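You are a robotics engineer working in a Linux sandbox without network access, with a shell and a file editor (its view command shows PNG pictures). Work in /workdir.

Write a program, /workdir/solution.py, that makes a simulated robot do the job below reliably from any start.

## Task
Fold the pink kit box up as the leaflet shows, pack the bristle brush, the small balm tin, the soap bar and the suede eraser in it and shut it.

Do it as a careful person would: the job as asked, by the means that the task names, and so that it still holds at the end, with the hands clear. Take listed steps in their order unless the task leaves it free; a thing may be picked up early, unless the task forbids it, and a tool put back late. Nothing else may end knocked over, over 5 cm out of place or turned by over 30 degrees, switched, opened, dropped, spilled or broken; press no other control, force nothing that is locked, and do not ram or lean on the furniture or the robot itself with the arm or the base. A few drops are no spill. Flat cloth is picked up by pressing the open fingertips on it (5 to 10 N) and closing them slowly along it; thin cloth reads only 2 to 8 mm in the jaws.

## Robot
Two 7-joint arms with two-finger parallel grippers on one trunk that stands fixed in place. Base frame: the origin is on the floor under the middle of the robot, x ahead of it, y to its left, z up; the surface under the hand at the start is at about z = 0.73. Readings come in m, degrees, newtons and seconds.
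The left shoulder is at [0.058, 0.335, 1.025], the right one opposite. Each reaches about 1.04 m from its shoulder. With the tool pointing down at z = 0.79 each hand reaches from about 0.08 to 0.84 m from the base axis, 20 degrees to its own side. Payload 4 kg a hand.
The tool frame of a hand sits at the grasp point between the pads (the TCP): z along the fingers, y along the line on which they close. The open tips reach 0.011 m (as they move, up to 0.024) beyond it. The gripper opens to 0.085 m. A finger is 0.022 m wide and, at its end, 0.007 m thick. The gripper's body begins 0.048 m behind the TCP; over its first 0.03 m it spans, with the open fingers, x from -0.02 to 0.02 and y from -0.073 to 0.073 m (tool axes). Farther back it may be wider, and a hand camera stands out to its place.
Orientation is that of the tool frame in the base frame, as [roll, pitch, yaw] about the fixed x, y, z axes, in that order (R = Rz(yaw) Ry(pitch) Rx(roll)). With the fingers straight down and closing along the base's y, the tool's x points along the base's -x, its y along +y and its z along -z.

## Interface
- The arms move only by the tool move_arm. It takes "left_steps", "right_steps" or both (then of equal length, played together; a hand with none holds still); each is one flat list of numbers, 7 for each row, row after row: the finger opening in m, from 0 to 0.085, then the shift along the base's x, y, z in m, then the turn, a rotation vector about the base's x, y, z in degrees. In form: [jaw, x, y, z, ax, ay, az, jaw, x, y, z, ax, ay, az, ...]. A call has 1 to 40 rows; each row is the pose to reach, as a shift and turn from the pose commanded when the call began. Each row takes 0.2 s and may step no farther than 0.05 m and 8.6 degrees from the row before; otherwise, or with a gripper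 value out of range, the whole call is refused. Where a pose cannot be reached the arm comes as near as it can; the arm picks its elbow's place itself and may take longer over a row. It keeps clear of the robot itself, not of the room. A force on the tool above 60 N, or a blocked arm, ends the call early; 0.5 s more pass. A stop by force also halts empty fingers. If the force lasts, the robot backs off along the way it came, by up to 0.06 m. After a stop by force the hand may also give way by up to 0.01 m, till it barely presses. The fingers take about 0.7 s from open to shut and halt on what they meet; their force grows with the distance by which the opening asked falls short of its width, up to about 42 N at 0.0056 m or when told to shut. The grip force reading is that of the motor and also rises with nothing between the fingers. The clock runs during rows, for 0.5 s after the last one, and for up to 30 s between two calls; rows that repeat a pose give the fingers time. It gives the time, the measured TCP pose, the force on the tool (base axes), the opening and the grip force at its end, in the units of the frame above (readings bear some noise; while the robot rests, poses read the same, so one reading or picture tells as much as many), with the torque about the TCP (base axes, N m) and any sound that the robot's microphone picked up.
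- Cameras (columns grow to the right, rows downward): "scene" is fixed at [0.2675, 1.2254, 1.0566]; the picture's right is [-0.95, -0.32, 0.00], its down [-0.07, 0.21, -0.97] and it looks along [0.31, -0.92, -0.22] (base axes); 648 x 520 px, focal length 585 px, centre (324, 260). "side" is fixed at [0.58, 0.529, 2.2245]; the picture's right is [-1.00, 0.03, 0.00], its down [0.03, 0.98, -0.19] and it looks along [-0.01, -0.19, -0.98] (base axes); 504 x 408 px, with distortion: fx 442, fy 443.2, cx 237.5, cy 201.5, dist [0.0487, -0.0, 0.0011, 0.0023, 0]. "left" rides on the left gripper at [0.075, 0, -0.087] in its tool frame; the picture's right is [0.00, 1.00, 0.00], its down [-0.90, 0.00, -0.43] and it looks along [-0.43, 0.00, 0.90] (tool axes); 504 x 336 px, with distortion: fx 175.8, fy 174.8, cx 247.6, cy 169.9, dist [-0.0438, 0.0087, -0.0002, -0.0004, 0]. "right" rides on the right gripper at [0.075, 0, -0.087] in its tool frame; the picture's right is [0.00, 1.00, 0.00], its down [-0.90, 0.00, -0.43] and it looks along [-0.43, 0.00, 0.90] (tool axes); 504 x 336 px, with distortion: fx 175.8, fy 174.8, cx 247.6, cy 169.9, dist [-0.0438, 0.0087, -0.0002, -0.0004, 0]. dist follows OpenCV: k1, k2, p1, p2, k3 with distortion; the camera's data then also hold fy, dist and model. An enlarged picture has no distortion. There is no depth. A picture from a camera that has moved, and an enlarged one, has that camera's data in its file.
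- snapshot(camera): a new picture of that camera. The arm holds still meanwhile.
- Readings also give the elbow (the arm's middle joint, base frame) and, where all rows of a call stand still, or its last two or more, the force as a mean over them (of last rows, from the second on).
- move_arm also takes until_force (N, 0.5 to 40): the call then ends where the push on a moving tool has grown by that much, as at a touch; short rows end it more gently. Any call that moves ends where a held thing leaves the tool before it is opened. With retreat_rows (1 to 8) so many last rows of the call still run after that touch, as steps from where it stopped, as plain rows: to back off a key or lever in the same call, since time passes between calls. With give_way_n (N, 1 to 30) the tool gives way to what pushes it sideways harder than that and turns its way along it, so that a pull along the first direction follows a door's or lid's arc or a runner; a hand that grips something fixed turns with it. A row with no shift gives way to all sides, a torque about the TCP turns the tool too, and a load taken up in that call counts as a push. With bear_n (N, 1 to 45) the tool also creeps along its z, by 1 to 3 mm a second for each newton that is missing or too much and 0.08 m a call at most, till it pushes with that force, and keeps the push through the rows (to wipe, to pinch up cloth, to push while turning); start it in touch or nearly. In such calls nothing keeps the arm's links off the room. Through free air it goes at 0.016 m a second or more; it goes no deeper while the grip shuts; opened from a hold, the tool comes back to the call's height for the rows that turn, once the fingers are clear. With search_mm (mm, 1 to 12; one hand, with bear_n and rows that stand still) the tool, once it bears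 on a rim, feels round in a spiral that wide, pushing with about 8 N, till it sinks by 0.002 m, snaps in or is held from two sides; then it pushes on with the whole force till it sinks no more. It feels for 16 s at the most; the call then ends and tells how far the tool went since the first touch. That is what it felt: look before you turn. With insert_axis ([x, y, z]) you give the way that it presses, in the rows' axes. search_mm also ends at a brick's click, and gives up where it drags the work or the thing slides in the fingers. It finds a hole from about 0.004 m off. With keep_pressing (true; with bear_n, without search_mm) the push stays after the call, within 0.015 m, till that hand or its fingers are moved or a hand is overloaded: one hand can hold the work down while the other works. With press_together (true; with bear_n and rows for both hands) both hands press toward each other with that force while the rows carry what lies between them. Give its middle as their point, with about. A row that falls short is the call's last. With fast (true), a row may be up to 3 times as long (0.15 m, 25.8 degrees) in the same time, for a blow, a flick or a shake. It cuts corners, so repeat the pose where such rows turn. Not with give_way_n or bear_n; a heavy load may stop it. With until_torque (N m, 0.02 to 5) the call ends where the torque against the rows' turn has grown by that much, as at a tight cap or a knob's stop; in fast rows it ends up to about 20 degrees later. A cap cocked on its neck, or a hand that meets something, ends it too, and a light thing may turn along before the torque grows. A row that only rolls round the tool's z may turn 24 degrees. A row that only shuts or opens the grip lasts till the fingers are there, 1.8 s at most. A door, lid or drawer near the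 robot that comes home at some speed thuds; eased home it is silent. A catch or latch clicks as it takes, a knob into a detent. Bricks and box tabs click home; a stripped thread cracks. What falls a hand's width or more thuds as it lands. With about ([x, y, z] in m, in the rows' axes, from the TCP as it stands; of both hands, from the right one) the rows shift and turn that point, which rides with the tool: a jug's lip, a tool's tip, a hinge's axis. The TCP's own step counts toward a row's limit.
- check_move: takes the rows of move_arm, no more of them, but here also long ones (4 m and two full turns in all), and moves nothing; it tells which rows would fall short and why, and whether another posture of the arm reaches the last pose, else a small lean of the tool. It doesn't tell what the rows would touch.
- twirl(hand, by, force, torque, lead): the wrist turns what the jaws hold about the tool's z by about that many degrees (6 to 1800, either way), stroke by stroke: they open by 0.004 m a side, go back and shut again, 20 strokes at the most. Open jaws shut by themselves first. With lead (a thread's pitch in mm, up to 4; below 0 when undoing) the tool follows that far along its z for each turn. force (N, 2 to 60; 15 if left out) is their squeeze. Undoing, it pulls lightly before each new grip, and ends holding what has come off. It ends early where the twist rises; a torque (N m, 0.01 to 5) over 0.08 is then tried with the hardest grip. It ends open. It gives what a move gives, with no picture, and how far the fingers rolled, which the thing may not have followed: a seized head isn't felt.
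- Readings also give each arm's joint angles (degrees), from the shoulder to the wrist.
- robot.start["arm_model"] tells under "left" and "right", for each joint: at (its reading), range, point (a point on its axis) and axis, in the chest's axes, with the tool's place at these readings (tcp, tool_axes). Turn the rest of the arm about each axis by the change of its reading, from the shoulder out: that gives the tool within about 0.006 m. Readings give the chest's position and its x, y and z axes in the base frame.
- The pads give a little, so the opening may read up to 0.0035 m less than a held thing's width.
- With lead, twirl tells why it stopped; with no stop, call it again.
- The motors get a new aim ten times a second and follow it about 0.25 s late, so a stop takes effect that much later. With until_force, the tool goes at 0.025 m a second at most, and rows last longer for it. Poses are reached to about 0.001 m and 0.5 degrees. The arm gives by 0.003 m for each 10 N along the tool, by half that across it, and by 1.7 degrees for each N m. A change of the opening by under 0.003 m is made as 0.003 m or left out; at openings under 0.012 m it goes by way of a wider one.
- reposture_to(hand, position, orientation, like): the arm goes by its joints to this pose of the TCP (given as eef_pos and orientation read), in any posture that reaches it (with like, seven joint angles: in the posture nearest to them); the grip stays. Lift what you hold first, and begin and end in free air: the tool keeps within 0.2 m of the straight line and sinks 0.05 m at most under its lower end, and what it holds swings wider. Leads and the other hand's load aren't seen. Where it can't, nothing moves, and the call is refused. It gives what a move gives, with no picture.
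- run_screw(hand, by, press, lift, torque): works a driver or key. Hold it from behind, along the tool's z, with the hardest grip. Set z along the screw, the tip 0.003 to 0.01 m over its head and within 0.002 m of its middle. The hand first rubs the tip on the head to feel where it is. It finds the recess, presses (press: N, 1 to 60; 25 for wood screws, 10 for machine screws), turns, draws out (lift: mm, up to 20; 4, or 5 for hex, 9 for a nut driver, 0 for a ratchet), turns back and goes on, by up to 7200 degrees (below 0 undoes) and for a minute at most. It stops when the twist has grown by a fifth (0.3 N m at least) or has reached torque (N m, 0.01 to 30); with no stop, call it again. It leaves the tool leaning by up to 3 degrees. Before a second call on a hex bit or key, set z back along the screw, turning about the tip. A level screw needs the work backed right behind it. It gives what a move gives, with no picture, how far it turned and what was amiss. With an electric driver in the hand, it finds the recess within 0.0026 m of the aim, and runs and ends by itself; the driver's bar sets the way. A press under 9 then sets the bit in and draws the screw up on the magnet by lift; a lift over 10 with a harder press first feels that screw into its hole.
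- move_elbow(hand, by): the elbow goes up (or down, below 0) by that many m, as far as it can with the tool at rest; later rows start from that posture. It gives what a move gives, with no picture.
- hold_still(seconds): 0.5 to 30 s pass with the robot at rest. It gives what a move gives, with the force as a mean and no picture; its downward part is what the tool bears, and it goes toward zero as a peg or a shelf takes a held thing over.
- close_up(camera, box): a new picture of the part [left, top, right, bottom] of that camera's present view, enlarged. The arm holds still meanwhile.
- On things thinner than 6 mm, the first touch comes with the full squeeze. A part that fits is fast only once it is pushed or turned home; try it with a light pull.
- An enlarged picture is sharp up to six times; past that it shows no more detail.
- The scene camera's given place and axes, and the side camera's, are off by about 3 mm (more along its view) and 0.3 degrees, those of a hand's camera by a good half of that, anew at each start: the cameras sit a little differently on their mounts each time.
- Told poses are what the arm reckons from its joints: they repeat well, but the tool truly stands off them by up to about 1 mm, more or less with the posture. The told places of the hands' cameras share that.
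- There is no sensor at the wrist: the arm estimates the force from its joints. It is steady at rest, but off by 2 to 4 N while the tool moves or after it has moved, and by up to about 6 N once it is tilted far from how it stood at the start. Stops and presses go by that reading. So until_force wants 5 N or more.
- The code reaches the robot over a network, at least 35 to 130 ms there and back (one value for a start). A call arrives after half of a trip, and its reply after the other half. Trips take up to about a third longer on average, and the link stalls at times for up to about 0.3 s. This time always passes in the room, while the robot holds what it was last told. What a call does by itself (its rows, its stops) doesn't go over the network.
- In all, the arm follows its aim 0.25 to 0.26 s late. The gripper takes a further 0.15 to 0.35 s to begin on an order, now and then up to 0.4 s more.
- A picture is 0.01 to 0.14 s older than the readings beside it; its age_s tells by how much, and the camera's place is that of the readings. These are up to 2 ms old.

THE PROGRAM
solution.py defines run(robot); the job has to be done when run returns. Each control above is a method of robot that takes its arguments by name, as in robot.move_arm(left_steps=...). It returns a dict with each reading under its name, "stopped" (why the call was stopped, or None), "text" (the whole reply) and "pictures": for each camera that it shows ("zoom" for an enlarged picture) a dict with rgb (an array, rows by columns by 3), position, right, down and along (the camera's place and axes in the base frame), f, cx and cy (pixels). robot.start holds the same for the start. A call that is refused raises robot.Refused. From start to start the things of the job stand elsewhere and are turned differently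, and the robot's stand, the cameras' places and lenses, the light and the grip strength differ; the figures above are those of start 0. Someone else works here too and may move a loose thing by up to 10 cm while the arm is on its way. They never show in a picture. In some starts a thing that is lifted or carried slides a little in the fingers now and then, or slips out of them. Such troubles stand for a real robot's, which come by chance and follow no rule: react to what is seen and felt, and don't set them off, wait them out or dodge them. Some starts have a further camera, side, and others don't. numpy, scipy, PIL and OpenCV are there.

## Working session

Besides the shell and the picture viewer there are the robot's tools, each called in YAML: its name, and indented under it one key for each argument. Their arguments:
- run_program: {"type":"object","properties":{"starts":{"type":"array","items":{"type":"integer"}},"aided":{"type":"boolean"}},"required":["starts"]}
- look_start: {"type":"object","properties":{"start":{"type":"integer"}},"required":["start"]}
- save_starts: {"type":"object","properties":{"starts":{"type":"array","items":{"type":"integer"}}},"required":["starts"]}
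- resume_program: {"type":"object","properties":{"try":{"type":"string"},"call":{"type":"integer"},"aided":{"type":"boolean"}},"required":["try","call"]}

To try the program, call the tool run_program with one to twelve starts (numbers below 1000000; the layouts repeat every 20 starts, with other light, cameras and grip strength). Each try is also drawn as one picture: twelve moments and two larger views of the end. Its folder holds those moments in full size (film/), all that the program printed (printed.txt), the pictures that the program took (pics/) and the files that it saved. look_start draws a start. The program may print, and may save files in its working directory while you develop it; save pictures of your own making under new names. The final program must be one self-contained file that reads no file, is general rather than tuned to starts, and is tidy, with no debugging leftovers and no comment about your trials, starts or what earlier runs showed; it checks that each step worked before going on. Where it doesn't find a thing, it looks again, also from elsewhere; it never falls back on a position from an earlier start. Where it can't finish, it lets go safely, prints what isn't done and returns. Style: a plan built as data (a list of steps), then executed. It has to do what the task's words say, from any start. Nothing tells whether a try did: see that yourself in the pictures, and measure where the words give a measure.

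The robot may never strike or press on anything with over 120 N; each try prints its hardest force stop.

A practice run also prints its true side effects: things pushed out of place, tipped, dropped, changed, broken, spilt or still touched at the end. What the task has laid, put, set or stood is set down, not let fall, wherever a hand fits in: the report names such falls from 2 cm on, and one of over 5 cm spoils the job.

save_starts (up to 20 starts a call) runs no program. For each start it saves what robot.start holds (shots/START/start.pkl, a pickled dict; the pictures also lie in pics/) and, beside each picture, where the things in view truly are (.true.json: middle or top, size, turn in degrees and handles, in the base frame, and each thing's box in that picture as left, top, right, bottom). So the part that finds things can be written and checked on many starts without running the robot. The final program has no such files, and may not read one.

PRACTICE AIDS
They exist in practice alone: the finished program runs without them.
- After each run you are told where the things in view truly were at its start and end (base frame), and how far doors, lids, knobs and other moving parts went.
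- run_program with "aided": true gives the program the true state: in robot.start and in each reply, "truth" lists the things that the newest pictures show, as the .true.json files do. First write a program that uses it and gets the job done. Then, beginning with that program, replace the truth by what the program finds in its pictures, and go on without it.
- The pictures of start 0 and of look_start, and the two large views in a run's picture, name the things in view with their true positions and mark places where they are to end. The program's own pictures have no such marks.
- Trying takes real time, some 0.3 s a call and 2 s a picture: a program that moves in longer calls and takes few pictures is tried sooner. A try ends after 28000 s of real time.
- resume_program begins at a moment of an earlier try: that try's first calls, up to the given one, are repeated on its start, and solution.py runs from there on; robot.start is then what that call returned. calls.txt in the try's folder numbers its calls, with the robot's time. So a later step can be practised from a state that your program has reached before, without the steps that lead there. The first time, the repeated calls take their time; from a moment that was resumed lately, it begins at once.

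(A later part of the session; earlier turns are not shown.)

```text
truly, parts that move: pink kit box back wall turns from 90 (shut) to 0 (open) degrees: -0 at the start, -2.6 to 90.6 on the way, 90.1 at the end; pink kit box left back ear turns from 90 (shut) to 0 (open) degrees: 0 at the start, -4.1 to 172 on the way, 89.7 at the end; pink kit box left side turns from 90 (shut) to 0 (open) degrees: 0 at the start, 0 to 136.8 on the way, 89.5 at the end; pink kit box lid turns from 90 (shut) to 0 (open) degrees: 0 at the start, 0 to 92.5 on the way, 92.5 at the end; pink kit box left lid wing turns from 90 (shut) to 0 (open) degrees: 0 at the start, 0 to 95.5 on the way, 87.8 at the end; pink kit box right back ear turns from 90 (shut) to 0 (open) degrees: 0 at the start, -5.2 to 172 on the way, 89.7 at the end; pink kit box front wall turns from 90 (shut) to 0 (open) degrees: -0 at the start, -0.1 to 90.7 on the way, 89.4 at the end; pink kit box left front ear turns from 90 (shut) to 0 (open) degrees: -0 at the start, -4.1 to 171.9 on the way, 89.6 at the end
The box is folded, packed and shut.

start 338: the program ran to its end; ended at 640 s after 337 calls; force stops 0; side effects: none; picture: runs/119_start338/film.png
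truly, at the start (base frame, m): pink kit box middle [0.456, 0.162, 0.731], turned -94.0 degrees; bristle brush middle [0.505, -0.16, 0.749], turned -90.0 degrees; pink kit box inside top [0.457, 0.162, 0.733], turned -94.0 degrees; small balm tin middle [0.43, -0.095, 0.748], turned -90.0 degrees; soap bar middle [0.425, -0.188, 0.748], turned -86.0 degrees; suede eraser middle [0.352, -0.13, 0.747], turned -95.0 degrees; pink kit box back wall middle [0.557, 0.154, 0.731], turned to -0.0 degrees (shut 90.0, open 0.0); pink kit box left back ear middle [0.565, 0.27, 0.731], turned to 0.0 degrees (shut 90.0, open 0.0); pink kit box right back ear middle [0.548, 0.039, 0.731], turned to 0.0 degrees (shut 90.0, open 0.0); pink kit box left side middle [0.464, 0.278, 0.731], turned to 0.0 degrees (shut 90.0, open 0.0); pink kit box lid middle [0.652, 0.147, 0.731], turned to 0.0 degrees (shut 90.0, open 0.0); pink kit box right side middle [0.447, 0.046, 0.731], turned to 0.0 degrees (shut 90.0, open 0.0); goods board middle [0.43, -0.14, 0.734], turned -90.0 degrees; pink kit box front wall middle [0.355, 0.169, 0.731], turned to -0.0 degrees (shut 90.0, open 0.0); pink kit box left lid wing middle [0.663, 0.253, 0.731], turned to 0.0 degrees (shut 90.0, open 0.0); pink kit box right lid wing middle [0.648, 0.042, 0.731], turned to 0.0 degrees (shut 90.0, open 0.0)
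truly, at the end (base frame, m): pink kit box middle [0.374, 0.169, 0.731], turned -95.0 degrees; bristle brush middle [0.406, 0.199, 0.743], turned -95.0 degrees; small balm tin middle [0.352, 0.207, 0.742], turned -91.0 degrees; soap bar middle [0.349, 0.133, 0.742], turned -95.0 degrees; suede eraser middle [0.401, 0.12, 0.741], turned -94.0 degrees; pink kit box right lid wing middle [0.37, 0.081, 0.758], turned to 87.8 degrees (shut 90.0, open 0.0); pink kit box right side middle [0.366, 0.077, 0.756], turned to 89.5 degrees (shut 90.0, open 0.0); pink kit box left lid wing middle [0.384, 0.256, 0.758], turned to 87.8 degrees (shut 90.0, open 0.0); pink kit box left back ear middle [0.453, 0.227, 0.756], turned to 89.7 degrees (shut 90.0, open 0.0); pink kit box lid middle [0.379, 0.168, 0.777], turned to 92.6 degrees (shut 90.0, open 0.0); pink kit box left side middle [0.382, 0.26, 0.756], turned to 89.5 degrees (shut 90.0, open 0.0); pink kit box wall top middle [0.301, 0.175, 0.781], turned to 86.4 degrees (shut 90.0, open 0.0); pink kit box right front ear middle [0.296, 0.113, 0.756], turned to 89.6 degrees (shut 90.0, open 0.0); pink kit box back wall middle [0.45, 0.162, 0.756], turned to 90.0 degrees (shut 90.0, open 0.0); pink kit box left front ear middle [0.306, 0.237, 0.756], turned to 89.6 degrees (shut 90.0, open 0.0); pink kit box inner wall middle [0.305, 0.175, 0.757], turned to 92.7 degrees (shut 90.0, open 0.0)
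truly, parts that move: pink kit box back wall turns from 90 (shut) to 0 (open) degrees: -0 at the start, -2.6 to 90.6 on the way, 90 at the end; pink kit box left back ear turns from 90 (shut) to 0 (open) degrees: 0 at the start, -4.5 to 172 on the way, 89.7 at the end; pink kit box right back ear turns from 90 (shut) to 0 (open) degrees: 0 at the start, -5.7 to 172 on the way, 89.7 at the end; pink kit box left side turns from 90 (shut) to 0 (open) degrees: 0 at the start, 0 to 137.1 on the way, 89.5 at the end; pink kit box lid turns from 90 (shut) to 0 (open) degrees: 0 at the start, 0 to 92.6 on the way, 92.6 at the end; pink kit box right side turns from 90 (shut) to 0 (open) degrees: 0 at the start, 0 to 137.8 on the way, 89.5 at the end; pink kit box front wall turns from 90 (shut) to 0 (open) degrees: -0 at the start, -0.1 to 90.7 on the way, 89.4 at the end; pink kit box left lid wing turns from 90 (shut) to 0 (open) degrees: 0 at the start, 0 to 95.9 on the way, 87.8 at the end
The box is folded, packed and shut.

start 339: the program ran to its end; ended at 656 s after 354 calls; force stops 0; side effects: none; picture: runs/119_start339/film.png
truly, at the start (base frame, m): pink kit box middle [0.435, 0.155, 0.731], turned -90.0 degrees; bristle brush middle [0.505, -0.16, 0.749], turned -90.0 degrees; pink kit box inside top [0.437, 0.155, 0.733], turned -90.0 degrees; small balm tin middle [0.43, -0.095, 0.748], turned -90.0 degrees; soap bar middle [0.425, -0.188, 0.748], turned -86.0 degrees; suede eraser middle [0.352, -0.13, 0.747], turned -95.0 degrees; pink kit box back wall middle [0.537, 0.155, 0.731], turned to -0.0 degrees (shut 90.0, open 0.0); pink kit box left back ear middle [0.536, 0.271, 0.731], turned to 0.0 degrees (shut 90.0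, open 0.0); pink kit box left side middle [0.435, 0.271, 0.731], turned to 0.0 degrees (shut 90.0, open 0.0); pink kit box lid middle [0.633, 0.155, 0.731], turned to 0.0 degrees (shut 90.0, open 0.0); pink kit box right back ear middle [0.536, 0.039, 0.731], turned to 0.0 degrees (shut 90.0, open 0.0); pink kit box left lid wing middle [0.636, 0.261, 0.731], turned to 0.0 degrees (shut 90.0, open 0.0); pink kit box right side middle [0.435, 0.039, 0.731], turned to 0.0 degrees (shut 90.0, open 0.0); pink kit box right lid wing middle [0.636, 0.05, 0.731], turned to 0.0 degrees (shut 90.0, open 0.0); pink kit box front wall middle [0.334, 0.155, 0.731], turned to -0.0 degrees (shut 90.0, open 0.0); pink kit box left front ear middle [0.333, 0.271, 0.731], turned to -0.0 degrees (shut 90.0, open 0.0)
truly, at the end (base frame, m): pink kit box middle [0.351, 0.152, 0.731], turned -90.0 degrees; bristle brush middle [0.383, 0.185, 0.743], turned -90.0 degrees; pink kit box inside top [0.353, 0.152, 0.733], turned -90.0 degrees; small balm tin middle [0.326, 0.189, 0.742], turned -94.0 degrees; soap bar middle [0.33, 0.113, 0.742], turned -90.0 degrees; suede eraser middle [0.382, 0.107, 0.741], turned -90.0 degrees; pink kit box right lid wing middle [0.354, 0.065, 0.758], turned to 87.8 degrees (shut 90.0, open 0.0); pink kit box right side middle [0.351, 0.061, 0.756], turned to 89.5 degrees (shut 90.0, open 0.0); pink kit box lid middle [0.356, 0.152, 0.777], turned to 92.3 degrees (shut 90.0, open 0.0); pink kit box left lid wing middle [0.354, 0.24, 0.758], turned to 87.8 degrees (shut 90.0, open 0.0); pink kit box left back ear middle [0.425, 0.217, 0.756], turned to 89.8 degrees (shut 90.0, open 0.0); pink kit box left side middle [0.351, 0.244, 0.756], turned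 to 89.5 degrees (shut 90.0, open 0.0); pink kit box right back ear middle [0.424, 0.088, 0.756], turned to 89.8 degrees (shut 90.0, open 0.0); pink kit box wall top middle [0.278, 0.152, 0.781], turned to 87.3 degrees (shut 90.0, open 0.0); pink kit box right front ear middle [0.278, 0.09, 0.756], turned to 89.6 degrees (shut 90.0, open 0.0); pink kit box back wall middle [0.428, 0.152, 0.756], turned to 90.3 degrees (shut 90.0, open 0.0)
truly, parts that move: pink kit box back wall turns from 90 (shut) to 0 (open) degrees: -0 at the start, -1.8 to 90.6 on the way, 90.3 at the end; pink kit box left back ear turns from 90 (shut) to 0 (open) degrees: 0 at the start, -3.5 to 172 on the way, 89.8 at the end; pink kit box left side turns from 90 (shut) to 0 (open) degrees: 0 at the start, 0 to 136.5 on the way, 89.5 at the end; pink kit box lid turns from 90 (shut) to 0 (open) degrees: 0 at the start, 0 to 92.3 on the way, 92.3 at the end; pink kit box right back ear turns from 90 (shut) to 0 (open) degrees: 0 at the start, -5.4 to 172 on the way, 89.8 at the end; pink kit box left lid wing turns from 90 (shut) to 0 (open) degrees: 0 at the start, 0 to 96.2 on the way, 87.8 at the end; pink kit box right side turns from 90 (shut) to 0 (open) degrees: 0 at the start, 0 to 137.6 on the way, 89.5 at the end; pink kit box right lid wing turns from 90 (shut) to 0 (open) degrees: 0 at the start, 0 to 95.9 on the way, 87.8 at the end
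pack the soap bar: the soap bar is not in the fingers
The box is folded, packed and shut.

start 340: the program ran to its end; ended at 637 s after 338 calls; force stops 0; side effects: none; picture: runs/119_start340/film.png
truly, at the start (base frame, m): pink kit box middle [0.499, 0.218, 0.731], turned -90.0 degrees; bristle brush middle [0.555, -0.11, 0.749], turned -90.0 degrees; pink kit box inside top [0.501, 0.218, 0.733], turned -90.0 degrees; small balm tin middle [0.48, -0.045, 0.748], turned -90.0 degrees; soap bar middle [0.475, -0.138, 0.748], turned -86.0 degrees; suede eraser middle [0.402, -0.08, 0.747], turned -95.0 degrees; goods board middle [0.48, -0.09, 0.734], turned -90.0 degrees; pink kit box left side middle [0.5, 0.335, 0.731], turned to 0.0 degrees (shut 90.0, open 0.0); pink kit box left front ear middle [0.397, 0.335, 0.731], turned to -0.0 degrees (shut 90.0, open 0.0); pink kit box front wall middle [0.398, 0.219, 0.731], turned to -0.0 degrees (shut 90.0, open 0.0); pink kit box wall top middle [0.37, 0.219, 0.731], turned to -0.0 degrees (shut 90.0, open 0.0); pink kit box inner wall middle [0.342, 0.219, 0.731], turned to 0.0 degrees (shut 90.0, open 0.0); pink kit box left back ear middle [0.6, 0.334, 0.731], turned to 0.0 degrees (shut 90.0, open 0.0); pink kit box back wall middle [0.6, 0.218, 0.731], turned to -0.0 degrees (shut 90.0, open 0.0); pink kit box right front ear middle [0.396, 0.103, 0.731], turned to -0.0 degrees (shut 90.0, open 0.0); pink kit box right side middle [0.498, 0.102, 0.731], turned to 0.0 degrees (shut 90.0, open 0.0)
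truly, at the end (base frame, m): pink kit box middle [0.421, 0.223, 0.731], turned -91.0 degrees; bristle brush middle [0.452, 0.256, 0.743], turned -91.0 degrees; pink kit box inside top [0.422, 0.223, 0.733], turned -91.0 degrees; small balm tin middle [0.397, 0.261, 0.742], turned -86.0 degrees; soap bar middle [0.399, 0.186, 0.742], turned -91.0 degrees; suede eraser middle [0.452, 0.177, 0.741], turned -91.0 degrees; pink kit box right lid wing middle [0.422, 0.135, 0.758], turned to 87.8 degrees (shut 90.0, open 0.0); pink kit box right side middle [0.419, 0.131, 0.756], turned to 89.5 degrees (shut 90.0, open 0.0); pink kit box lid middle [0.425, 0.223, 0.777], turned to 92.3 degrees (shut 90.0, open 0.0); pink kit box left lid wing middle [0.425, 0.311, 0.758], turned to 87.8 degrees (shut 90.0, open 0.0); pink kit box left back ear middle [0.495, 0.286, 0.756], turned to 89.8 degrees (shut 90.0, open 0.0); pink kit box left side middle [0.422, 0.315, 0.756], turned to 89.5 degrees (shut 90.0, open 0.0); pink kit box right back ear middle [0.493, 0.158, 0.756], turned to 89.8 degrees (shut 90.0, open 0.0); pink kit box wall top middle [0.347, 0.224, 0.781], turned to 87.0 degrees (shut 90.0, open 0.0); pink kit box right front ear middle [0.346, 0.162, 0.756], turned to 89.6 degrees (shut 90.0, open 0.0); pink kit box back wall middle [0.497, 0.222, 0.756], turned to 90.3 degrees (shut 90.0, open 0.0)
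truly, parts that move: pink kit box left side turns from 90 (shut) to 0 (open) degrees: 0 at the start, 0 to 136.5 on the way, 89.5 at the end; pink kit box left front ear turns from 90 (shut) to 0 (open) degrees: -0 at the start, -3.4 to 171.8 on the way, 89.6 at the end; pink kit box front wall turns from 90 (shut) to 0 (open) degrees: -0 at the start, -0.1 to 90.7 on the way, 89.4 at the end; pink kit box wall top turns from 90 (shut) to 0 (open) degrees: -0 at the start, -0 to 88.3 on the way, 87 at the end; pink kit box inner wall turns from 90 (shut) to 0 (open) degrees: 0 at the start, 0 to 137.3 on the way, 92.1 at the end; pink kit box left back ear turns from 90 (shut) to 0 (open) degrees: 0 at the start, -3.4 to 172 on the way, 89.8 at the end; pink kit box back wall turns from 90 (shut) to 0 (open) degrees: -0 at the start, -2.5 to 90.6 on the way, 90.3 at the end; pink kit box right front ear turns from 90 (shut) to 0 (open) degrees: -0 at the start, -5.2 to 171.3 on the way, 89.6 at the end
The box is folded, packed and shut.

start 341: the program ran to its end; ended at 989 s after 547 calls; force stops 0; side effects: none; picture: runs/119_start341/film.png
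truly, at the start (base frame, m): pink kit box middle [0.435, 0.155, 0.731], turned -90.0 degrees; bristle brush middle [0.505, -0.16, 0.749], turned -90.0 degrees; pink kit box inside top [0.437, 0.155, 0.733], turned -90.0 degrees; small balm tin middle [0.43, -0.095, 0.748], turned -90.0 degrees; soap bar middle [0.425, -0.188, 0.748], turned -86.0 degrees; suede eraser middle [0.352, -0.13, 0.747], turned -95.0 degrees; pink kit box left back ear middle [0.536, 0.271, 0.731], turned to 0.0 degrees (shut 90.0, open 0.0); pink kit box left side middle [0.435, 0.271, 0.731], turned to 0.0 degrees (shut 90.0, open 0.0); pink kit box back wall middle [0.537, 0.155, 0.731], turned to -0.0 degrees (shut 90.0, open 0.0); pink kit box left lid wing middle [0.636, 0.261, 0.731], turned to 0.0 degrees (shut 90.0, open 0.0); pink kit box left front ear middle [0.333, 0.271, 0.731], turned to -0.0 degrees (shut 90.0, open 0.0); pink kit box lid middle [0.633, 0.155, 0.731], turned to 0.0 degrees (shut 90.0, open 0.0); pink kit box front wall middle [0.334, 0.155, 0.731], turned to -0.0 degrees (shut 90.0, open 0.0); pink kit box wall top middle [0.306, 0.155, 0.731], turned to -0.0 degrees (shut 90.0, open 0.0); pink kit box right back ear middle [0.536, 0.039, 0.731], turned to 0.0 degrees (shut 90.0, open 0.0); pink kit box right side middle [0.435, 0.039, 0.731], turned to 0.0 degrees (shut 90.0, open 0.0)
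truly, at the end (base frame, m): pink kit box middle [0.368, 0.15, 0.731], turned -88.0 degrees; bristle brush middle [0.397, 0.184, 0.743], turned -88.0 degrees; pink kit box inside top [0.37, 0.15, 0.733], turned -88.0 degrees; small balm tin middle [0.342, 0.185, 0.742], turned -115.0 degrees; soap bar middle [0.346, 0.108, 0.742], turned -88.0 degrees; suede eraser middle [0.401, 0.096, 0.76], turned 0.0 degrees; pink kit box right lid wing middle [0.374, 0.062, 0.777], turned to 87.2 degrees (shut 90.0, open 0.0); pink kit box left lid wing middle [0.367, 0.238, 0.777], turned to 87.3 degrees (shut 90.0, open 0.0); pink kit box lid middle [0.377, 0.15, 0.795], turned to 82.1 degrees (shut 90.0, open 0.0); pink kit box left back ear middle [0.439, 0.218, 0.757], turned to 89.3 degrees (shut 90.0, open 0.0); pink kit box right side middle [0.372, 0.058, 0.756], turned to 88.7 degrees (shut 90.0, open 0.0); pink kit box left side middle [0.364, 0.242, 0.756], turned to 88.7 degrees (shut 90.0, open 0.0); pink kit box lid flap middle [0.304, 0.147, 0.789], turned to 92.3 degrees (shut 90.0, open 0.0); pink kit box right back ear middle [0.444, 0.089, 0.757], turned to 89.3 degrees (shut 90.0, open 0.0); pink kit box wall top middle [0.295, 0.147, 0.781], turned to 81.4 degrees (shut 90.0, open 0.0); pink kit box right front ear middle [0.297, 0.084, 0.757], turned to 89.7 degrees (shut 90.0, open 0.0)
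truly, parts that move: pink kit box left back ear turns from 90 (shut) to 0 (open) degrees: 0 at the start, -5.2 to 172 on the way, 89.3 at the end; pink kit box left side turns from 90 (shut) to 0 (open) degrees: 0 at the start, 0 to 137.5 on the way, 88.7 at the end; pink kit box back wall turns from 90 (shut) to 0 (open) degrees: -0 at the start, -1.4 to 90.6 on the way, 86.5 at the end; pink kit box left lid wing turns from 90 (shut) to 0 (open) degrees: 0 at the start, 0 to 94 on the way, 87.3 at the end; pink kit box left front ear turns from 90 (shut) to 0 (open) degrees: -0 at the start, -5.2 to 171.9 on the way, 89.7 at the end; pink kit box lid turns from 90 (shut) to 0 (open) degrees: 0 at the start, 0 to 82.3 on the way, 82.1 at the end; pink kit box front wall turns from 90 (shut) to 0 (open) degrees: -0 at the start, -0.1 to 90.7 on the way, 89.5 at the end; pink kit box wall top turns from 90 (shut) to 0 (open) degrees: -0 at the start, -0.1 to 87 on the way, 81.4 at the end
pack the bristle brush: the bristle brush is not in its place
pack the suede eraser: the suede eraser is not in its place
pack the suede eraser: the suede eraser is not in its place
pack the suede eraser: a finger met something at the suede eraser
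pack the suede eraser: a finger met something at the suede eraser
shut the lid with its flap tucked in: the lid stands at 81 degrees
shut the lid with its flap tucked in: the lid stands at 81 degrees
shut the lid with its flap tucked in: the lid stands at 83 degrees
shut the lid with its flap tucked in: the lid stands at 83 degrees
Stopped: the lid stands at 83 degrees. Not done: shut the lid with its flap tucked in; press the front wall home.

start 342: the program ran to its end; ended at 666 s after 345 calls; force stops 0; side effects: none; picture: runs/119_start342/film.png
truly, at the start (base frame, m): pink kit box middle [0.504, 0.211, 0.731], turned -94.0 degrees; bristle brush middle [0.555, -0.11, 0.749], turned -90.0 degrees; pink kit box inside top [0.505, 0.211, 0.733], turned -94.0 degrees; small balm tin middle [0.48, -0.045, 0.748], turned -90.0 degrees; soap bar middle [0.475, -0.138, 0.748], turned -86.0 degrees; suede eraser middle [0.402, -0.08, 0.747], turned -95.0 degrees; pink kit box left side middle [0.512, 0.327, 0.731], turned to 0.0 degrees (shut 90.0, open 0.0); pink kit box front wall middle [0.403, 0.218, 0.731], turned to -0.0 degrees (shut 90.0, open 0.0); goods board middle [0.48, -0.09, 0.734], turned -90.0 degrees; pink kit box left front ear middle [0.41, 0.334, 0.731], turned to -0.0 degrees (shut 90.0, open 0.0); pink kit box wall top middle [0.375, 0.22, 0.731], turned to -0.0 degrees (shut 90.0, open 0.0); pink kit box inner wall middle [0.348, 0.222, 0.731], turned to 0.0 degrees (shut 90.0, open 0.0); pink kit box back wall middle [0.605, 0.204, 0.731], turned to -0.0 degrees (shut 90.0, open 0.0); pink kit box left back ear middle [0.613, 0.319, 0.731], turned to 0.0 degrees (shut 90.0, open 0.0); pink kit box right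 side middle [0.495, 0.095, 0.731], turned to 0.0 degrees (shut 90.0, open 0.0); pink kit box right front ear middle [0.393, 0.103, 0.731], turned to -0.0 degrees (shut 90.0, open 0.0)
truly, at the end (base frame, m): pink kit box middle [0.423, 0.217, 0.731], turned -93.0 degrees; bristle brush middle [0.457, 0.247, 0.743], turned -93.0 degrees; pink kit box inside top [0.425, 0.217, 0.733], turned -93.0 degrees; small balm tin middle [0.403, 0.256, 0.742], turned -90.0 degrees; soap bar middle [0.4, 0.177, 0.742], turned -93.0 degrees; suede eraser middle [0.452, 0.169, 0.741], turned -93.0 degrees; pink kit box right lid wing middle [0.42, 0.129, 0.758], turned to 87.8 degrees (shut 90.0, open 0.0); pink kit box right side middle [0.417, 0.125, 0.756], turned to 89.5 degrees (shut 90.0, open 0.0); pink kit box lid middle [0.428, 0.216, 0.777], turned to 92.2 degrees (shut 90.0, open 0.0); pink kit box left lid wing middle [0.431, 0.304, 0.758], turned to 87.8 degrees (shut 90.0, open 0.0); pink kit box left back ear middle [0.499, 0.276, 0.756], turned to 92.1 degrees (shut 90.0, open 0.0); pink kit box left side middle [0.428, 0.308, 0.756], turned to 89.6 degrees (shut 90.0, open 0.0); pink kit box right back ear middle [0.492, 0.148, 0.756], turned to 89.9 degrees (shut 90.0, open 0.0); pink kit box wall top middle [0.349, 0.221, 0.781], turned to 86.3 degrees (shut 90.0, open 0.0); pink kit box right front ear middle [0.346, 0.159, 0.756], turned to 89.6 degrees (shut 90.0, open 0.0); pink kit box back wall middle [0.499, 0.212, 0.756], turned to 90.4 degrees (shut 90.0, open 0.0)
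truly, parts that move: pink kit box left side turns from 90 (shut) to 0 (open) degrees: 0 at the start, 0 to 136 on the way, 89.6 at the end; pink kit box front wall turns from 90 (shut) to 0 (open) degrees: -0 at the start, -0.1 to 90.7 on the way, 89.4 at the end; pink kit box left front ear turns from 90 (shut) to 0 (open) degrees: -0 at the start, -2.8 to 172 on the way, 89.6 at the end; pink kit box wall top turns from 90 (shut) to 0 (open) degrees: -0 at the start, -0 to 87.7 on the way, 86.3 at the end; pink kit box inner wall turns from 90 (shut) to 0 (open) degrees: 0 at the start, 0 to 134.9 on the way, 92.9 at the end; pink kit box back wall turns from 90 (shut) to 0 (open) degrees: -0 at the start, -2.8 to 90.6 on the way, 90.4 at the end; pink kit box left back ear turns from 90 (shut) to 0 (open) degrees: 0 at the start, -2.8 to 172 on the way, 92.1 at the end; pink kit box right side turns from 90 (shut) to 0 (open) degrees: 0 at the start, 0 to 137.7 on the way, 89.5 at the end
The box is folded, packed and shut.

start 343: the program ran to its end; ended at 699 s after 374 calls; force stops 0; side effects: bristle brush was let fall 4 cm into its place; picture: runs/119_start343/film.png
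truly, at the start (base frame, m): pink kit box middle [0.502, 0.123, 0.731], turned -90.0 degrees; bristle brush middle [0.555, -0.21, 0.749], turned -90.0 degrees; pink kit box inside top [0.503, 0.123, 0.733], turned -90.0 degrees; small balm tin middle [0.48, -0.145, 0.748], turned -90.0 degrees; soap bar middle [0.475, -0.238, 0.748], turned -86.0 degrees; suede eraser middle [0.402, -0.18, 0.747], turned -95.0 degrees; goods board middle [0.48, -0.19, 0.734], turned -90.0 degrees; pink kit box left side middle [0.501, 0.239, 0.731], turned to 0.0 degrees (shut 90.0, open 0.0); pink kit box back wall middle [0.603, 0.123, 0.731], turned to -0.0 degrees (shut 90.0, open 0.0); pink kit box left back ear middle [0.602, 0.239, 0.731], turned to 0.0 degrees (shut 90.0, open 0.0); pink kit box front wall middle [0.4, 0.122, 0.731], turned to -0.0 degrees (shut 90.0, open 0.0); pink kit box left front ear middle [0.399, 0.238, 0.731], turned to -0.0 degrees (shut 90.0, open 0.0); pink kit box wall top middle [0.373, 0.122, 0.731], turned to -0.0 degrees (shut 90.0, open 0.0); pink kit box right side middle [0.502, 0.007, 0.731], turned to 0.0 degrees (shut 90.0, open 0.0); pink kit box right back ear middle [0.603, 0.007, 0.731], turned to 0.0 degrees (shut 90.0, open 0.0); pink kit box inner wall middle [0.345, 0.122, 0.731], turned to 0.0 degrees (shut 90.0, open 0.0)
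truly, at the end (base frame, m): pink kit box middle [0.431, 0.132, 0.731], turned -84.0 degrees; bristle brush middle [0.459, 0.18, 0.743], turned -86.0 degrees; pink kit box inside top [0.433, 0.132, 0.733], turned -84.0 degrees; small balm tin middle [0.402, 0.168, 0.742], turned -88.0 degrees; soap bar middle [0.413, 0.087, 0.742], turned -84.0 degrees; suede eraser middle [0.466, 0.09, 0.741], turned -85.0 degrees; pink kit box right lid wing middle [0.442, 0.045, 0.758], turned to 87.8 degrees (shut 90.0, open 0.0); pink kit box right side middle [0.44, 0.041, 0.756], turned to 89.5 degrees (shut 90.0, open 0.0); pink kit box lid middle [0.436, 0.133, 0.777], turned to 92.2 degrees (shut 90.0, open 0.0); pink kit box left lid wing middle [0.425, 0.22, 0.758], turned to 87.8 degrees (shut 90.0, open 0.0); pink kit box left back ear middle [0.498, 0.203, 0.756], turned to 89.9 degrees (shut 90.0, open 0.0); pink kit box left side middle [0.422, 0.224, 0.756], turned to 89.5 degrees (shut 90.0, open 0.0); pink kit box right back ear middle [0.51, 0.075, 0.756], turned to 89.9 degrees (shut 90.0, open 0.0); pink kit box wall top middle [0.358, 0.125, 0.781], turned to 86.9 degrees (shut 90.0, open 0.0); pink kit box right front ear middle [0.364, 0.063, 0.756], turned to 89.6 degrees (shut 90.0, open 0.0); pink kit box back wall middle [0.507, 0.14, 0.756], turned to 90.4 degrees (shut 90.0, open 0.0)
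truly, parts that move: pink kit box left side turns from 90 (shut) to 0 (open) degrees: 0 at the start, 0 to 137.5 on the way, 89.5 at the end; pink kit box back wall turns from 90 (shut) to 0 (open) degrees: -0 at the start, -1.8 to 90.6 on the way, 90.4 at the end; pink kit box left back ear turns from 90 (shut) to 0 (open) degrees: 0 at the start, -5.1 to 172 on the way, 89.9 at the end; pink kit box front wall turns from 90 (shut) to 0 (open) degrees: -0 at the start, -0.1 to 90.7 on the way, 89.4 at the end; pink kit box left front ear turns from 90 (shut) to 0 (open) degrees: -0 at the start, -5.1 to 172 on the way, 89.6 at the end; pink kit box wall top turns from 90 (shut) to 0 (open) degrees: -0 at the start, -0 to 88.3 on the way, 86.9 at the end; pink kit box right side turns from 90 (shut) to 0 (open) degrees: 0 at the start, 0 to 136.8 on the way, 89.5 at the end; pink kit box right back ear turns from 90 (shut) to 0 (open) degrees: 0 at the start, -3.9 to 172 on the way, 89.9 at the end
shut the lid with its flap tucked in: the lid stands at 78 degrees
shut the lid with its flap tucked in: the lid stands at 78 degrees
The box is folded, packed and shut.

start 346: the program ran to its end; ended at 632 s after 339 calls; force stops 0; side effects: none; picture: runs/119_start346/film.png
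truly, at the start (base frame, m): pink kit box middle [0.485, 0.055, 0.731], turned -90.0 degrees; bristle brush middle [0.555, -0.26, 0.749], turned -90.0 degrees; pink kit box inside top [0.487, 0.055, 0.733], turned -90.0 degrees; small balm tin middle [0.48, -0.195, 0.748], turned -90.0 degrees; soap bar middle [0.475, -0.288, 0.748], turned -86.0 degrees; suede eraser middle [0.402, -0.23, 0.747], turned -95.0 degrees; pink kit box back wall middle [0.587, 0.055, 0.731], turned to -0.0 degrees (shut 90.0, open 0.0); goods board middle [0.48, -0.24, 0.734], turned -90.0 degrees; pink kit box left side middle [0.485, 0.171, 0.731], turned to 0.0 degrees (shut 90.0, open 0.0); pink kit box left back ear middle [0.586, 0.171, 0.731], turned to 0.0 degrees (shut 90.0, open 0.0); pink kit box lid middle [0.683, 0.055, 0.731], turned to 0.0 degrees (shut 90.0, open 0.0); pink kit box front wall middle [0.384, 0.055, 0.731], turned to -0.0 degrees (shut 90.0, open 0.0); pink kit box left lid wing middle [0.686, 0.161, 0.731], turned to 0.0 degrees (shut 90.0, open 0.0); pink kit box right side middle [0.485, -0.061, 0.731], turned to 0.0 degrees (shut 90.0, open 0.0); pink kit box left front ear middle [0.383, 0.171, 0.731], turned to -0.0 degrees (shut 90.0, open 0.0); pink kit box right back ear middle [0.586, -0.061, 0.731], turned to 0.0 degrees (shut 90.0, open 0.0)
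truly, at the end (base frame, m): pink kit box middle [0.402, 0.05, 0.731], turned -88.0 degrees; bristle brush middle [0.432, 0.084, 0.743], turned -88.0 degrees; pink kit box inside top [0.404, 0.05, 0.733], turned -88.0 degrees; small balm tin middle [0.378, 0.086, 0.742], turned -89.0 degrees; soap bar middle [0.383, 0.009, 0.742], turned -88.0 degrees; suede eraser middle [0.436, 0.005, 0.741], turned -88.0 degrees; pink kit box right lid wing middle [0.407, -0.038, 0.758], turned to 87.8 degrees (shut 90.0, open 0.0); pink kit box right side middle [0.405, -0.042, 0.756], turned to 89.5 degrees (shut 90.0, open 0.0); pink kit box left lid wing middle [0.402, 0.138, 0.758], turned to 87.8 degrees (shut 90.0, open 0.0); pink kit box left back ear middle [0.474, 0.116, 0.756], turned to 90.0 degrees (shut 90.0, open 0.0); pink kit box lid middle [0.407, 0.05, 0.777], turned to 92.3 degrees (shut 90.0, open 0.0); pink kit box left side middle [0.4, 0.141, 0.756], turned to 89.5 degrees (shut 90.0, open 0.0); pink kit box right back ear middle [0.477, -0.012, 0.756], turned to 90.1 degrees (shut 90.0, open 0.0); pink kit box wall top middle [0.329, 0.048, 0.781], turned to 85.8 degrees (shut 90.0, open 0.0); pink kit box right front ear middle [0.331, -0.015, 0.756], turned to 89.6 degrees (shut 90.0, open 0.0); pink kit box back wall middle [0.479, 0.052, 0.756], turned to 90.3 degrees (shut 90.0, open 0.0)
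truly, parts that move: pink kit box back wall turns from 90 (shut) to 0 (open) degrees: -0 at the start, -1.2 to 90.6 on the way, 90.3 at the end; pink kit box left side turns from 90 (shut) to 0 (open) degrees: 0 at the start, 0 to 137.1 on the way, 89.5 at the end; pink kit box left back ear turns from 90 (shut) to 0 (open) degrees: 0 at the start, -4.4 to 172 on the way, 90 at the end; pink kit box lid turns from 90 (shut) to 0 (open) degrees: 0 at the start, 0 to 92.3 on the way, 92.3 at the end; pink kit box front wall turns from 90 (shut) to 0 (open) degrees: -0 at the start, -0.1 to 90.8 on the way, 89.4 at the end; pink kit box left lid wing turns from 90 (shut) to 0 (open) degrees: 0 at the start, 0 to 94 on the way, 87.8 at the end; pink kit box right side turns from 90 (shut) to 0 (open) degrees: 0 at the start, 0 to 136.8 on the way, 89.5 at the end; pink kit box left front ear turns from 90 (shut) to 0 (open) degrees: -0 at the start, -4.4 to 171.4 on the way, 89.6 at the end
The box is folded, packed and shut.

start 349: the program ran to its end; ended at 673 s after 357 calls; force stops 0; side effects: none; picture: runs/119_start349/film.png
truly, at the start (base frame, m): pink kit box middle [0.562, 0.262, 0.731], turned -92.0 degrees; bristle brush middle [0.605, -0.06, 0.749], turned -90.0 degrees; pink kit box inside top [0.563, 0.262, 0.733], turned -92.0 degrees; small balm tin middle [0.53, 0.005, 0.748], turned -90.0 degrees; soap bar middle [0.525, -0.088, 0.748], turned -86.0 degrees; suede eraser middle [0.452, -0.03, 0.747], turned -95.0 degrees; pink kit box front wall middle [0.46, 0.266, 0.731], turned to -0.0 degrees (shut 90.0, open 0.0); pink kit box wall top middle [0.432, 0.267, 0.731], turned to -0.0 degrees (shut 90.0, open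 0.0); pink kit box inner wall middle [0.405, 0.267, 0.731], turned to 0.0 degrees (shut 90.0, open 0.0); pink kit box right front ear middle [0.455, 0.15, 0.731], turned to -0.0 degrees (shut 90.0, open 0.0); pink kit box right side middle [0.558, 0.146, 0.731], turned to 0.0 degrees (shut 90.0, open 0.0); pink kit box left front ear middle [0.463, 0.382, 0.731], turned to -0.0 degrees (shut 90.0, open 0.0); goods board middle [0.53, -0.04, 0.734], turned -90.0 degrees; pink kit box left side middle [0.565, 0.378, 0.731], turned to 0.0 degrees (shut 90.0, open 0.0); pink kit box back wall middle [0.663, 0.259, 0.731], turned to -0.0 degrees (shut 90.0, open 0.0); pink kit box right back ear middle [0.658, 0.143, 0.731], turned to 0.0 degrees (shut 90.0, open 0.0)
truly, at the end (base frame, m): pink kit box middle [0.436, 0.264, 0.731], turned -90.0 degrees; bristle brush middle [0.465, 0.298, 0.743], turned -90.0 degrees; pink kit box inside top [0.438, 0.264, 0.733], turned -90.0 degrees; small balm tin middle [0.41, 0.302, 0.742], turned -90.0 degrees; soap bar middle [0.414, 0.224, 0.742], turned -90.0 degrees; suede eraser middle [0.466, 0.217, 0.741], turned -90.0 degrees; pink kit box right lid wing middle [0.439, 0.177, 0.758], turned to 87.8 degrees (shut 90.0, open 0.0); pink kit box right side middle [0.436, 0.173, 0.756], turned to 89.5 degrees (shut 90.0, open 0.0); pink kit box left lid wing middle [0.438, 0.352, 0.758], turned to 87.8 degrees (shut 90.0, open 0.0); pink kit box left back ear middle [0.509, 0.329, 0.756], turned to 89.8 degrees (shut 90.0, open 0.0); pink kit box lid middle [0.441, 0.264, 0.777], turned to 92.3 degrees (shut 90.0, open 0.0); pink kit box left side middle [0.435, 0.356, 0.756], turned to 89.5 degrees (shut 90.0, open 0.0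); pink kit box right back ear middle [0.509, 0.201, 0.756], turned to 89.8 degrees (shut 90.0, open 0.0); pink kit box wall top middle [0.362, 0.264, 0.781], turned to 85.5 degrees (shut 90.0, open 0.0); pink kit box right front ear middle [0.363, 0.202, 0.756], turned to 89.6 degrees (shut 90.0, open 0.0); pink kit box back wall middle [0.512, 0.265, 0.756], turned to 90.3 degrees (shut 90.0, open 0.0)
truly, parts that move: pink kit box front wall turns from 90 (shut) to 0 (open) degrees: -0 at the start, -0.1 to 90.7 on the way, 89.4 at the end; pink kit box wall top turns from 90 (shut) to 0 (open) degrees: -0 at the start, -0 to 87 on the way, 85.5 at the end; pink kit box inner wall turns from 90 (shut) to 0 (open) degrees: 0 at the start, 0 to 137.6 on the way, 93.6 at the end; pink kit box right front ear turns from 90 (shut) to 0 (open) degrees: -0 at the start, -3.9 to 172 on the way, 89.6 at the end; pink kit box right side turns from 90 (shut) to 0 (open) degrees: 0 at the start, 0 to 136.8 on the way, 89.5 at the end; pink kit box left front ear turns from 90 (shut) to 0 (open) degrees: -0 at the start, -4 to 172 on the way, 89.6 at the end; pink kit box left side turns from 90 (shut) to 0 (open) degrees: 0 at the start, 0 to 136.8 on the way, 89.5 at the end; pink kit box back wall turns from 90 (shut) to 0 (open) degrees: -0 at the start, -2.8 to 90.6 on the way, 90.3 at the end
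The box is folded, packed and shut.

start 354: the program ran to its end; ended at 630 s after 340 calls; force stops 0; side effects: none; picture: runs/119_start354/film.png
truly, at the start (base frame, m): pink kit box middle [0.458, 0.115, 0.731], turned -85.0 degrees; bristle brush middle [0.505, -0.21, 0.749], turned -90.0 degrees; pink kit box inside top [0.459, 0.116, 0.733], turned -85.0 degrees; small balm tin middle [0.43, -0.145, 0.748], turned -90.0 degrees; soap bar middle [0.425, -0.238, 0.748], turned -86.0 degrees; suede eraser middle [0.352, -0.18, 0.747], turned -95.0 degrees; pink kit box right side middle [0.467, 0.0, 0.731], turned to 0.0 degrees (shut 90.0, open 0.0); pink kit box front wall middle [0.357, 0.107, 0.731], turned to -0.0 degrees (shut 90.0, open 0.0); pink kit box right front ear middle [0.365, -0.009, 0.731], turned to -0.0 degrees (shut 90.0, open 0.0); pink kit box back wall middle [0.559, 0.124, 0.731], turned to -0.0 degrees (shut 90.0, open 0.0); pink kit box right back ear middle [0.568, 0.008, 0.731], turned to 0.0 degrees (shut 90.0, open 0.0); pink kit box wall top middle [0.329, 0.105, 0.731], turned to -0.0 degrees (shut 90.0, open 0.0); pink kit box inner wall middle [0.302, 0.102, 0.731], turned to 0.0 degrees (shut 90.0, open 0.0); pink kit box left side middle [0.448, 0.231, 0.731], turned to 0.0 degrees (shut 90.0, open 0.0); goods board middle [0.43, -0.19, 0.734], turned -90.0 degrees; pink kit box left front ear middle [0.346, 0.223, 0.731], turned to -0.0 degrees (shut 90.0, open 0.0)
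truly, at the end (base frame, m): pink kit box middle [0.378, 0.099, 0.731], turned -85.0 degrees; bristle brush middle [0.407, 0.136, 0.743], turned -85.0 degrees; pink kit box inside top [0.38, 0.099, 0.733], turned -85.0 degrees; small balm tin middle [0.352, 0.133, 0.742], turned -91.0 degrees; soap bar middle [0.361, 0.059, 0.742], turned -85.0 degrees; suede eraser middle [0.415, 0.057, 0.741], turned -85.0 degrees; pink kit box right lid wing middle [0.388, 0.011, 0.758], turned to 87.8 degrees (shut 90.0, open 0.0); pink kit box right side middle [0.386, 0.007, 0.756], turned to 89.5 degrees (shut 90.0, open 0.0); pink kit box lid middle [0.383, 0.099, 0.777], turned to 92.8 degrees (shut 90.0, open 0.0); pink kit box left lid wing middle [0.374, 0.186, 0.758], turned to 87.8 degrees (shut 90.0, open 0.0); pink kit box left back ear middle [0.446, 0.169, 0.756], turned to 90.0 degrees (shut 90.0, open 0.0); pink kit box left side middle [0.37, 0.19, 0.756], turned to 89.5 degrees (shut 90.0, open 0.0); pink kit box right back ear middle [0.457, 0.041, 0.756], turned to 89.6 degrees (shut 90.0, open 0.0); pink kit box wall top middle [0.305, 0.092, 0.781], turned to 86.7 degrees (shut 90.0, open 0.0); pink kit box right front ear middle [0.31, 0.03, 0.756], turned to 89.6 degrees (shut 90.0, open 0.0); pink kit box back wall middle [0.454, 0.105, 0.756], turned to 89.8 degrees (shut 90.0, open 0.0)
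truly, parts that move: pink kit box right side turns from 90 (shut) to 0 (open) degrees: 0 at the start, 0 to 136.7 on the way, 89.5 at the end; pink kit box front wall turns from 90 (shut) to 0 (open) degrees: -0 at the start, -0.1 to 90.7 on the way, 89.4 at the end; pink kit box right front ear turns from 90 (shut) to 0 (open) degrees: -0 at the start, -3.9 to 172 on the way, 89.6 at the end; pink kit box back wall turns from 90 (shut) to 0 (open) degrees: -0 at the start, -2.8 to 90.6 on the way, 89.8 at the end; pink kit box right back ear turns from 90 (shut) to 0 (open) degrees: 0 at the start, -3.8 to 172 on the way, 89.6 at the end; pink kit box wall top turns from 90 (shut) to 0 (open) degrees: -0 at the start, -0 to 88.1 on the way, 86.7 at the end; pink kit box inner wall turns from 90 (shut) to 0 (open) degrees: 0 at the start, 0 to 134.5 on the way, 92.4 at the end; pink kit box left side turns from 90 (shut) to 0 (open) degrees: 0 at the start, 0 to 137.5 on the way, 89.5 at the end
The box is folded, packed and shut.
```

```bash
cd /workdir; ls runs/119_start341/pics | grep png | tr '\n' ' '; echo; ls runs/119_start343/pics | grep png | tr '\n' ' '; echo; sed -n '225,232p' runs/119_start341/calls.txt | cut -c1-200; grep -n 'left the tool\|heard' runs/119_start341/calls.txt | cut -c1-160 | tail -20
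```

```text
000_left.png 000_right.png 000_scene.png 000_side.png 004_left.png 005_right.png 008_left.png 009_right.png 011_left.png 012_right.png 031_left.png 032_right.png 051_left.png 052_right.png 074_left.png 075_right.png 097_left.png 098_right.png 118_left.png 119_right.png 146_left.png 147_right.png 153_left.png 154_right.png 173_left.png 174_right.png 188_left.png 189_right.png 205_left.png 206_right.png 225_left.png 226_right.png 247_left.png 248_right.png 264_left.png 265_right.png 268_right.png 270_right.png 278_left.png 279_right.png 282_right.png 284_right.png 286_right.png 288_right.png 298_left.png 299_right.png 301_right.png 304_right.png 306_right.png 314_left.png 315_right.png 317_right.png 320_right.png 322_right.png 330_left.png 331_right.png 334_right.png 336_right.png 338_right.png 340_right.png 350_left.png 351_right.png 353_right.png 355_right.png 357_right.png 365_left.png 367_right.png 369_right.png 371_right.png 373_right.png 375_right.png 377_right.png 379_right.png 381_right.png 383_left.png 385_left.png 388_right.png 390_right.png 401_left.png 402_right.png 404_right.png 406_right.png 408_right.png 410_right.png 413_right.png 415_right.png 417_left.png 419_left.png 421_right.png 423_right.png 425_right.png 427_right.png 438_left.png 439_right.png 441_right.png 443_right.png 445_right.png 447_right.png 449_right.png 451_right.png 453_right.png 456_left.png 458_left.png 460_right.png 462_right.png 464_right.png 466_right.png 472_left.png 473_right.png 475_right.png 477_right.png 479_right.png 481_right.png 484_right.png 486_right.png 488_left.png 490_left.png 492_right.png 494_right.png 496_right.png 498_right.png 504_left.png 505_right.png 507_right.png 528_left.png 529_right.png 545_left.png 546_right.png 563_left.png 564_right.png 581_left.png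 582_right.png 598_left.png 599_right.png 
000_left.png 000_right.png 000_scene.png 000_side.png 004_left.png 005_right.png 008_left.png 009_right.png 011_left.png 012_right.png 032_left.png 033_right.png 053_left.png 054_right.png 076_left.png 077_right.png 098_left.png 099_right.png 119_left.png 120_right.png 148_left.png 149_right.png 155_left.png 156_right.png 174_left.png 175_right.png 190_left.png 191_right.png 205_left.png 206_right.png 228_left.png 229_right.png 250_left.png 251_right.png 268_left.png 269_right.png 271_right.png 273_right.png 282_left.png 283_right.png 285_right.png 287_right.png 289_right.png 298_left.png 299_right.png 301_right.png 303_right.png 305_right.png 308_right.png 317_left.png 318_right.png 321_right.png 323_right.png 325_right.png 333_left.png 334_right.png 337_right.png 358_left.png 359_right.png 375_left.png 376_right.png 392_left.png 393_right.png 413_left.png 414_right.png 421_left.png 422_right.png 
225 413.8 s move_arm
226 413.9 s snapshot
227 414.0 s snapshot
228 419.2 s move_arm
229 419.2 s snapshot
230 420.9 s move_arm
231 421.0 s snapshot
232 422.6 s move_arm
```

```bash
cd /workdir && P=runs/119_start341/pics; python3 - <<'E'
import cv2,numpy as np
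P='runs/119_start341/pics/'
names=['282_right','301_right','334_right','353_right','357_right','369_right','388_right','390_right','404_right','427_right','441_right','466_right','475_right','498_right','507_right','504_left']
ims=[]
for n in names:
    i=cv2.imread(P+n+'.png')[20:260,100:400]; i=cv2.resize(i,None,fx=1.2,fy=1.2); cv2.putText(i,n,(3,15),0,.5,(0,255,255),1); ims.append(i)
cv2.imwrite('m1.png',np.vstack([np.hstack(ims[k:k+4]) for k in range(0,16,4)]))
E
```

```text
(no output)
```

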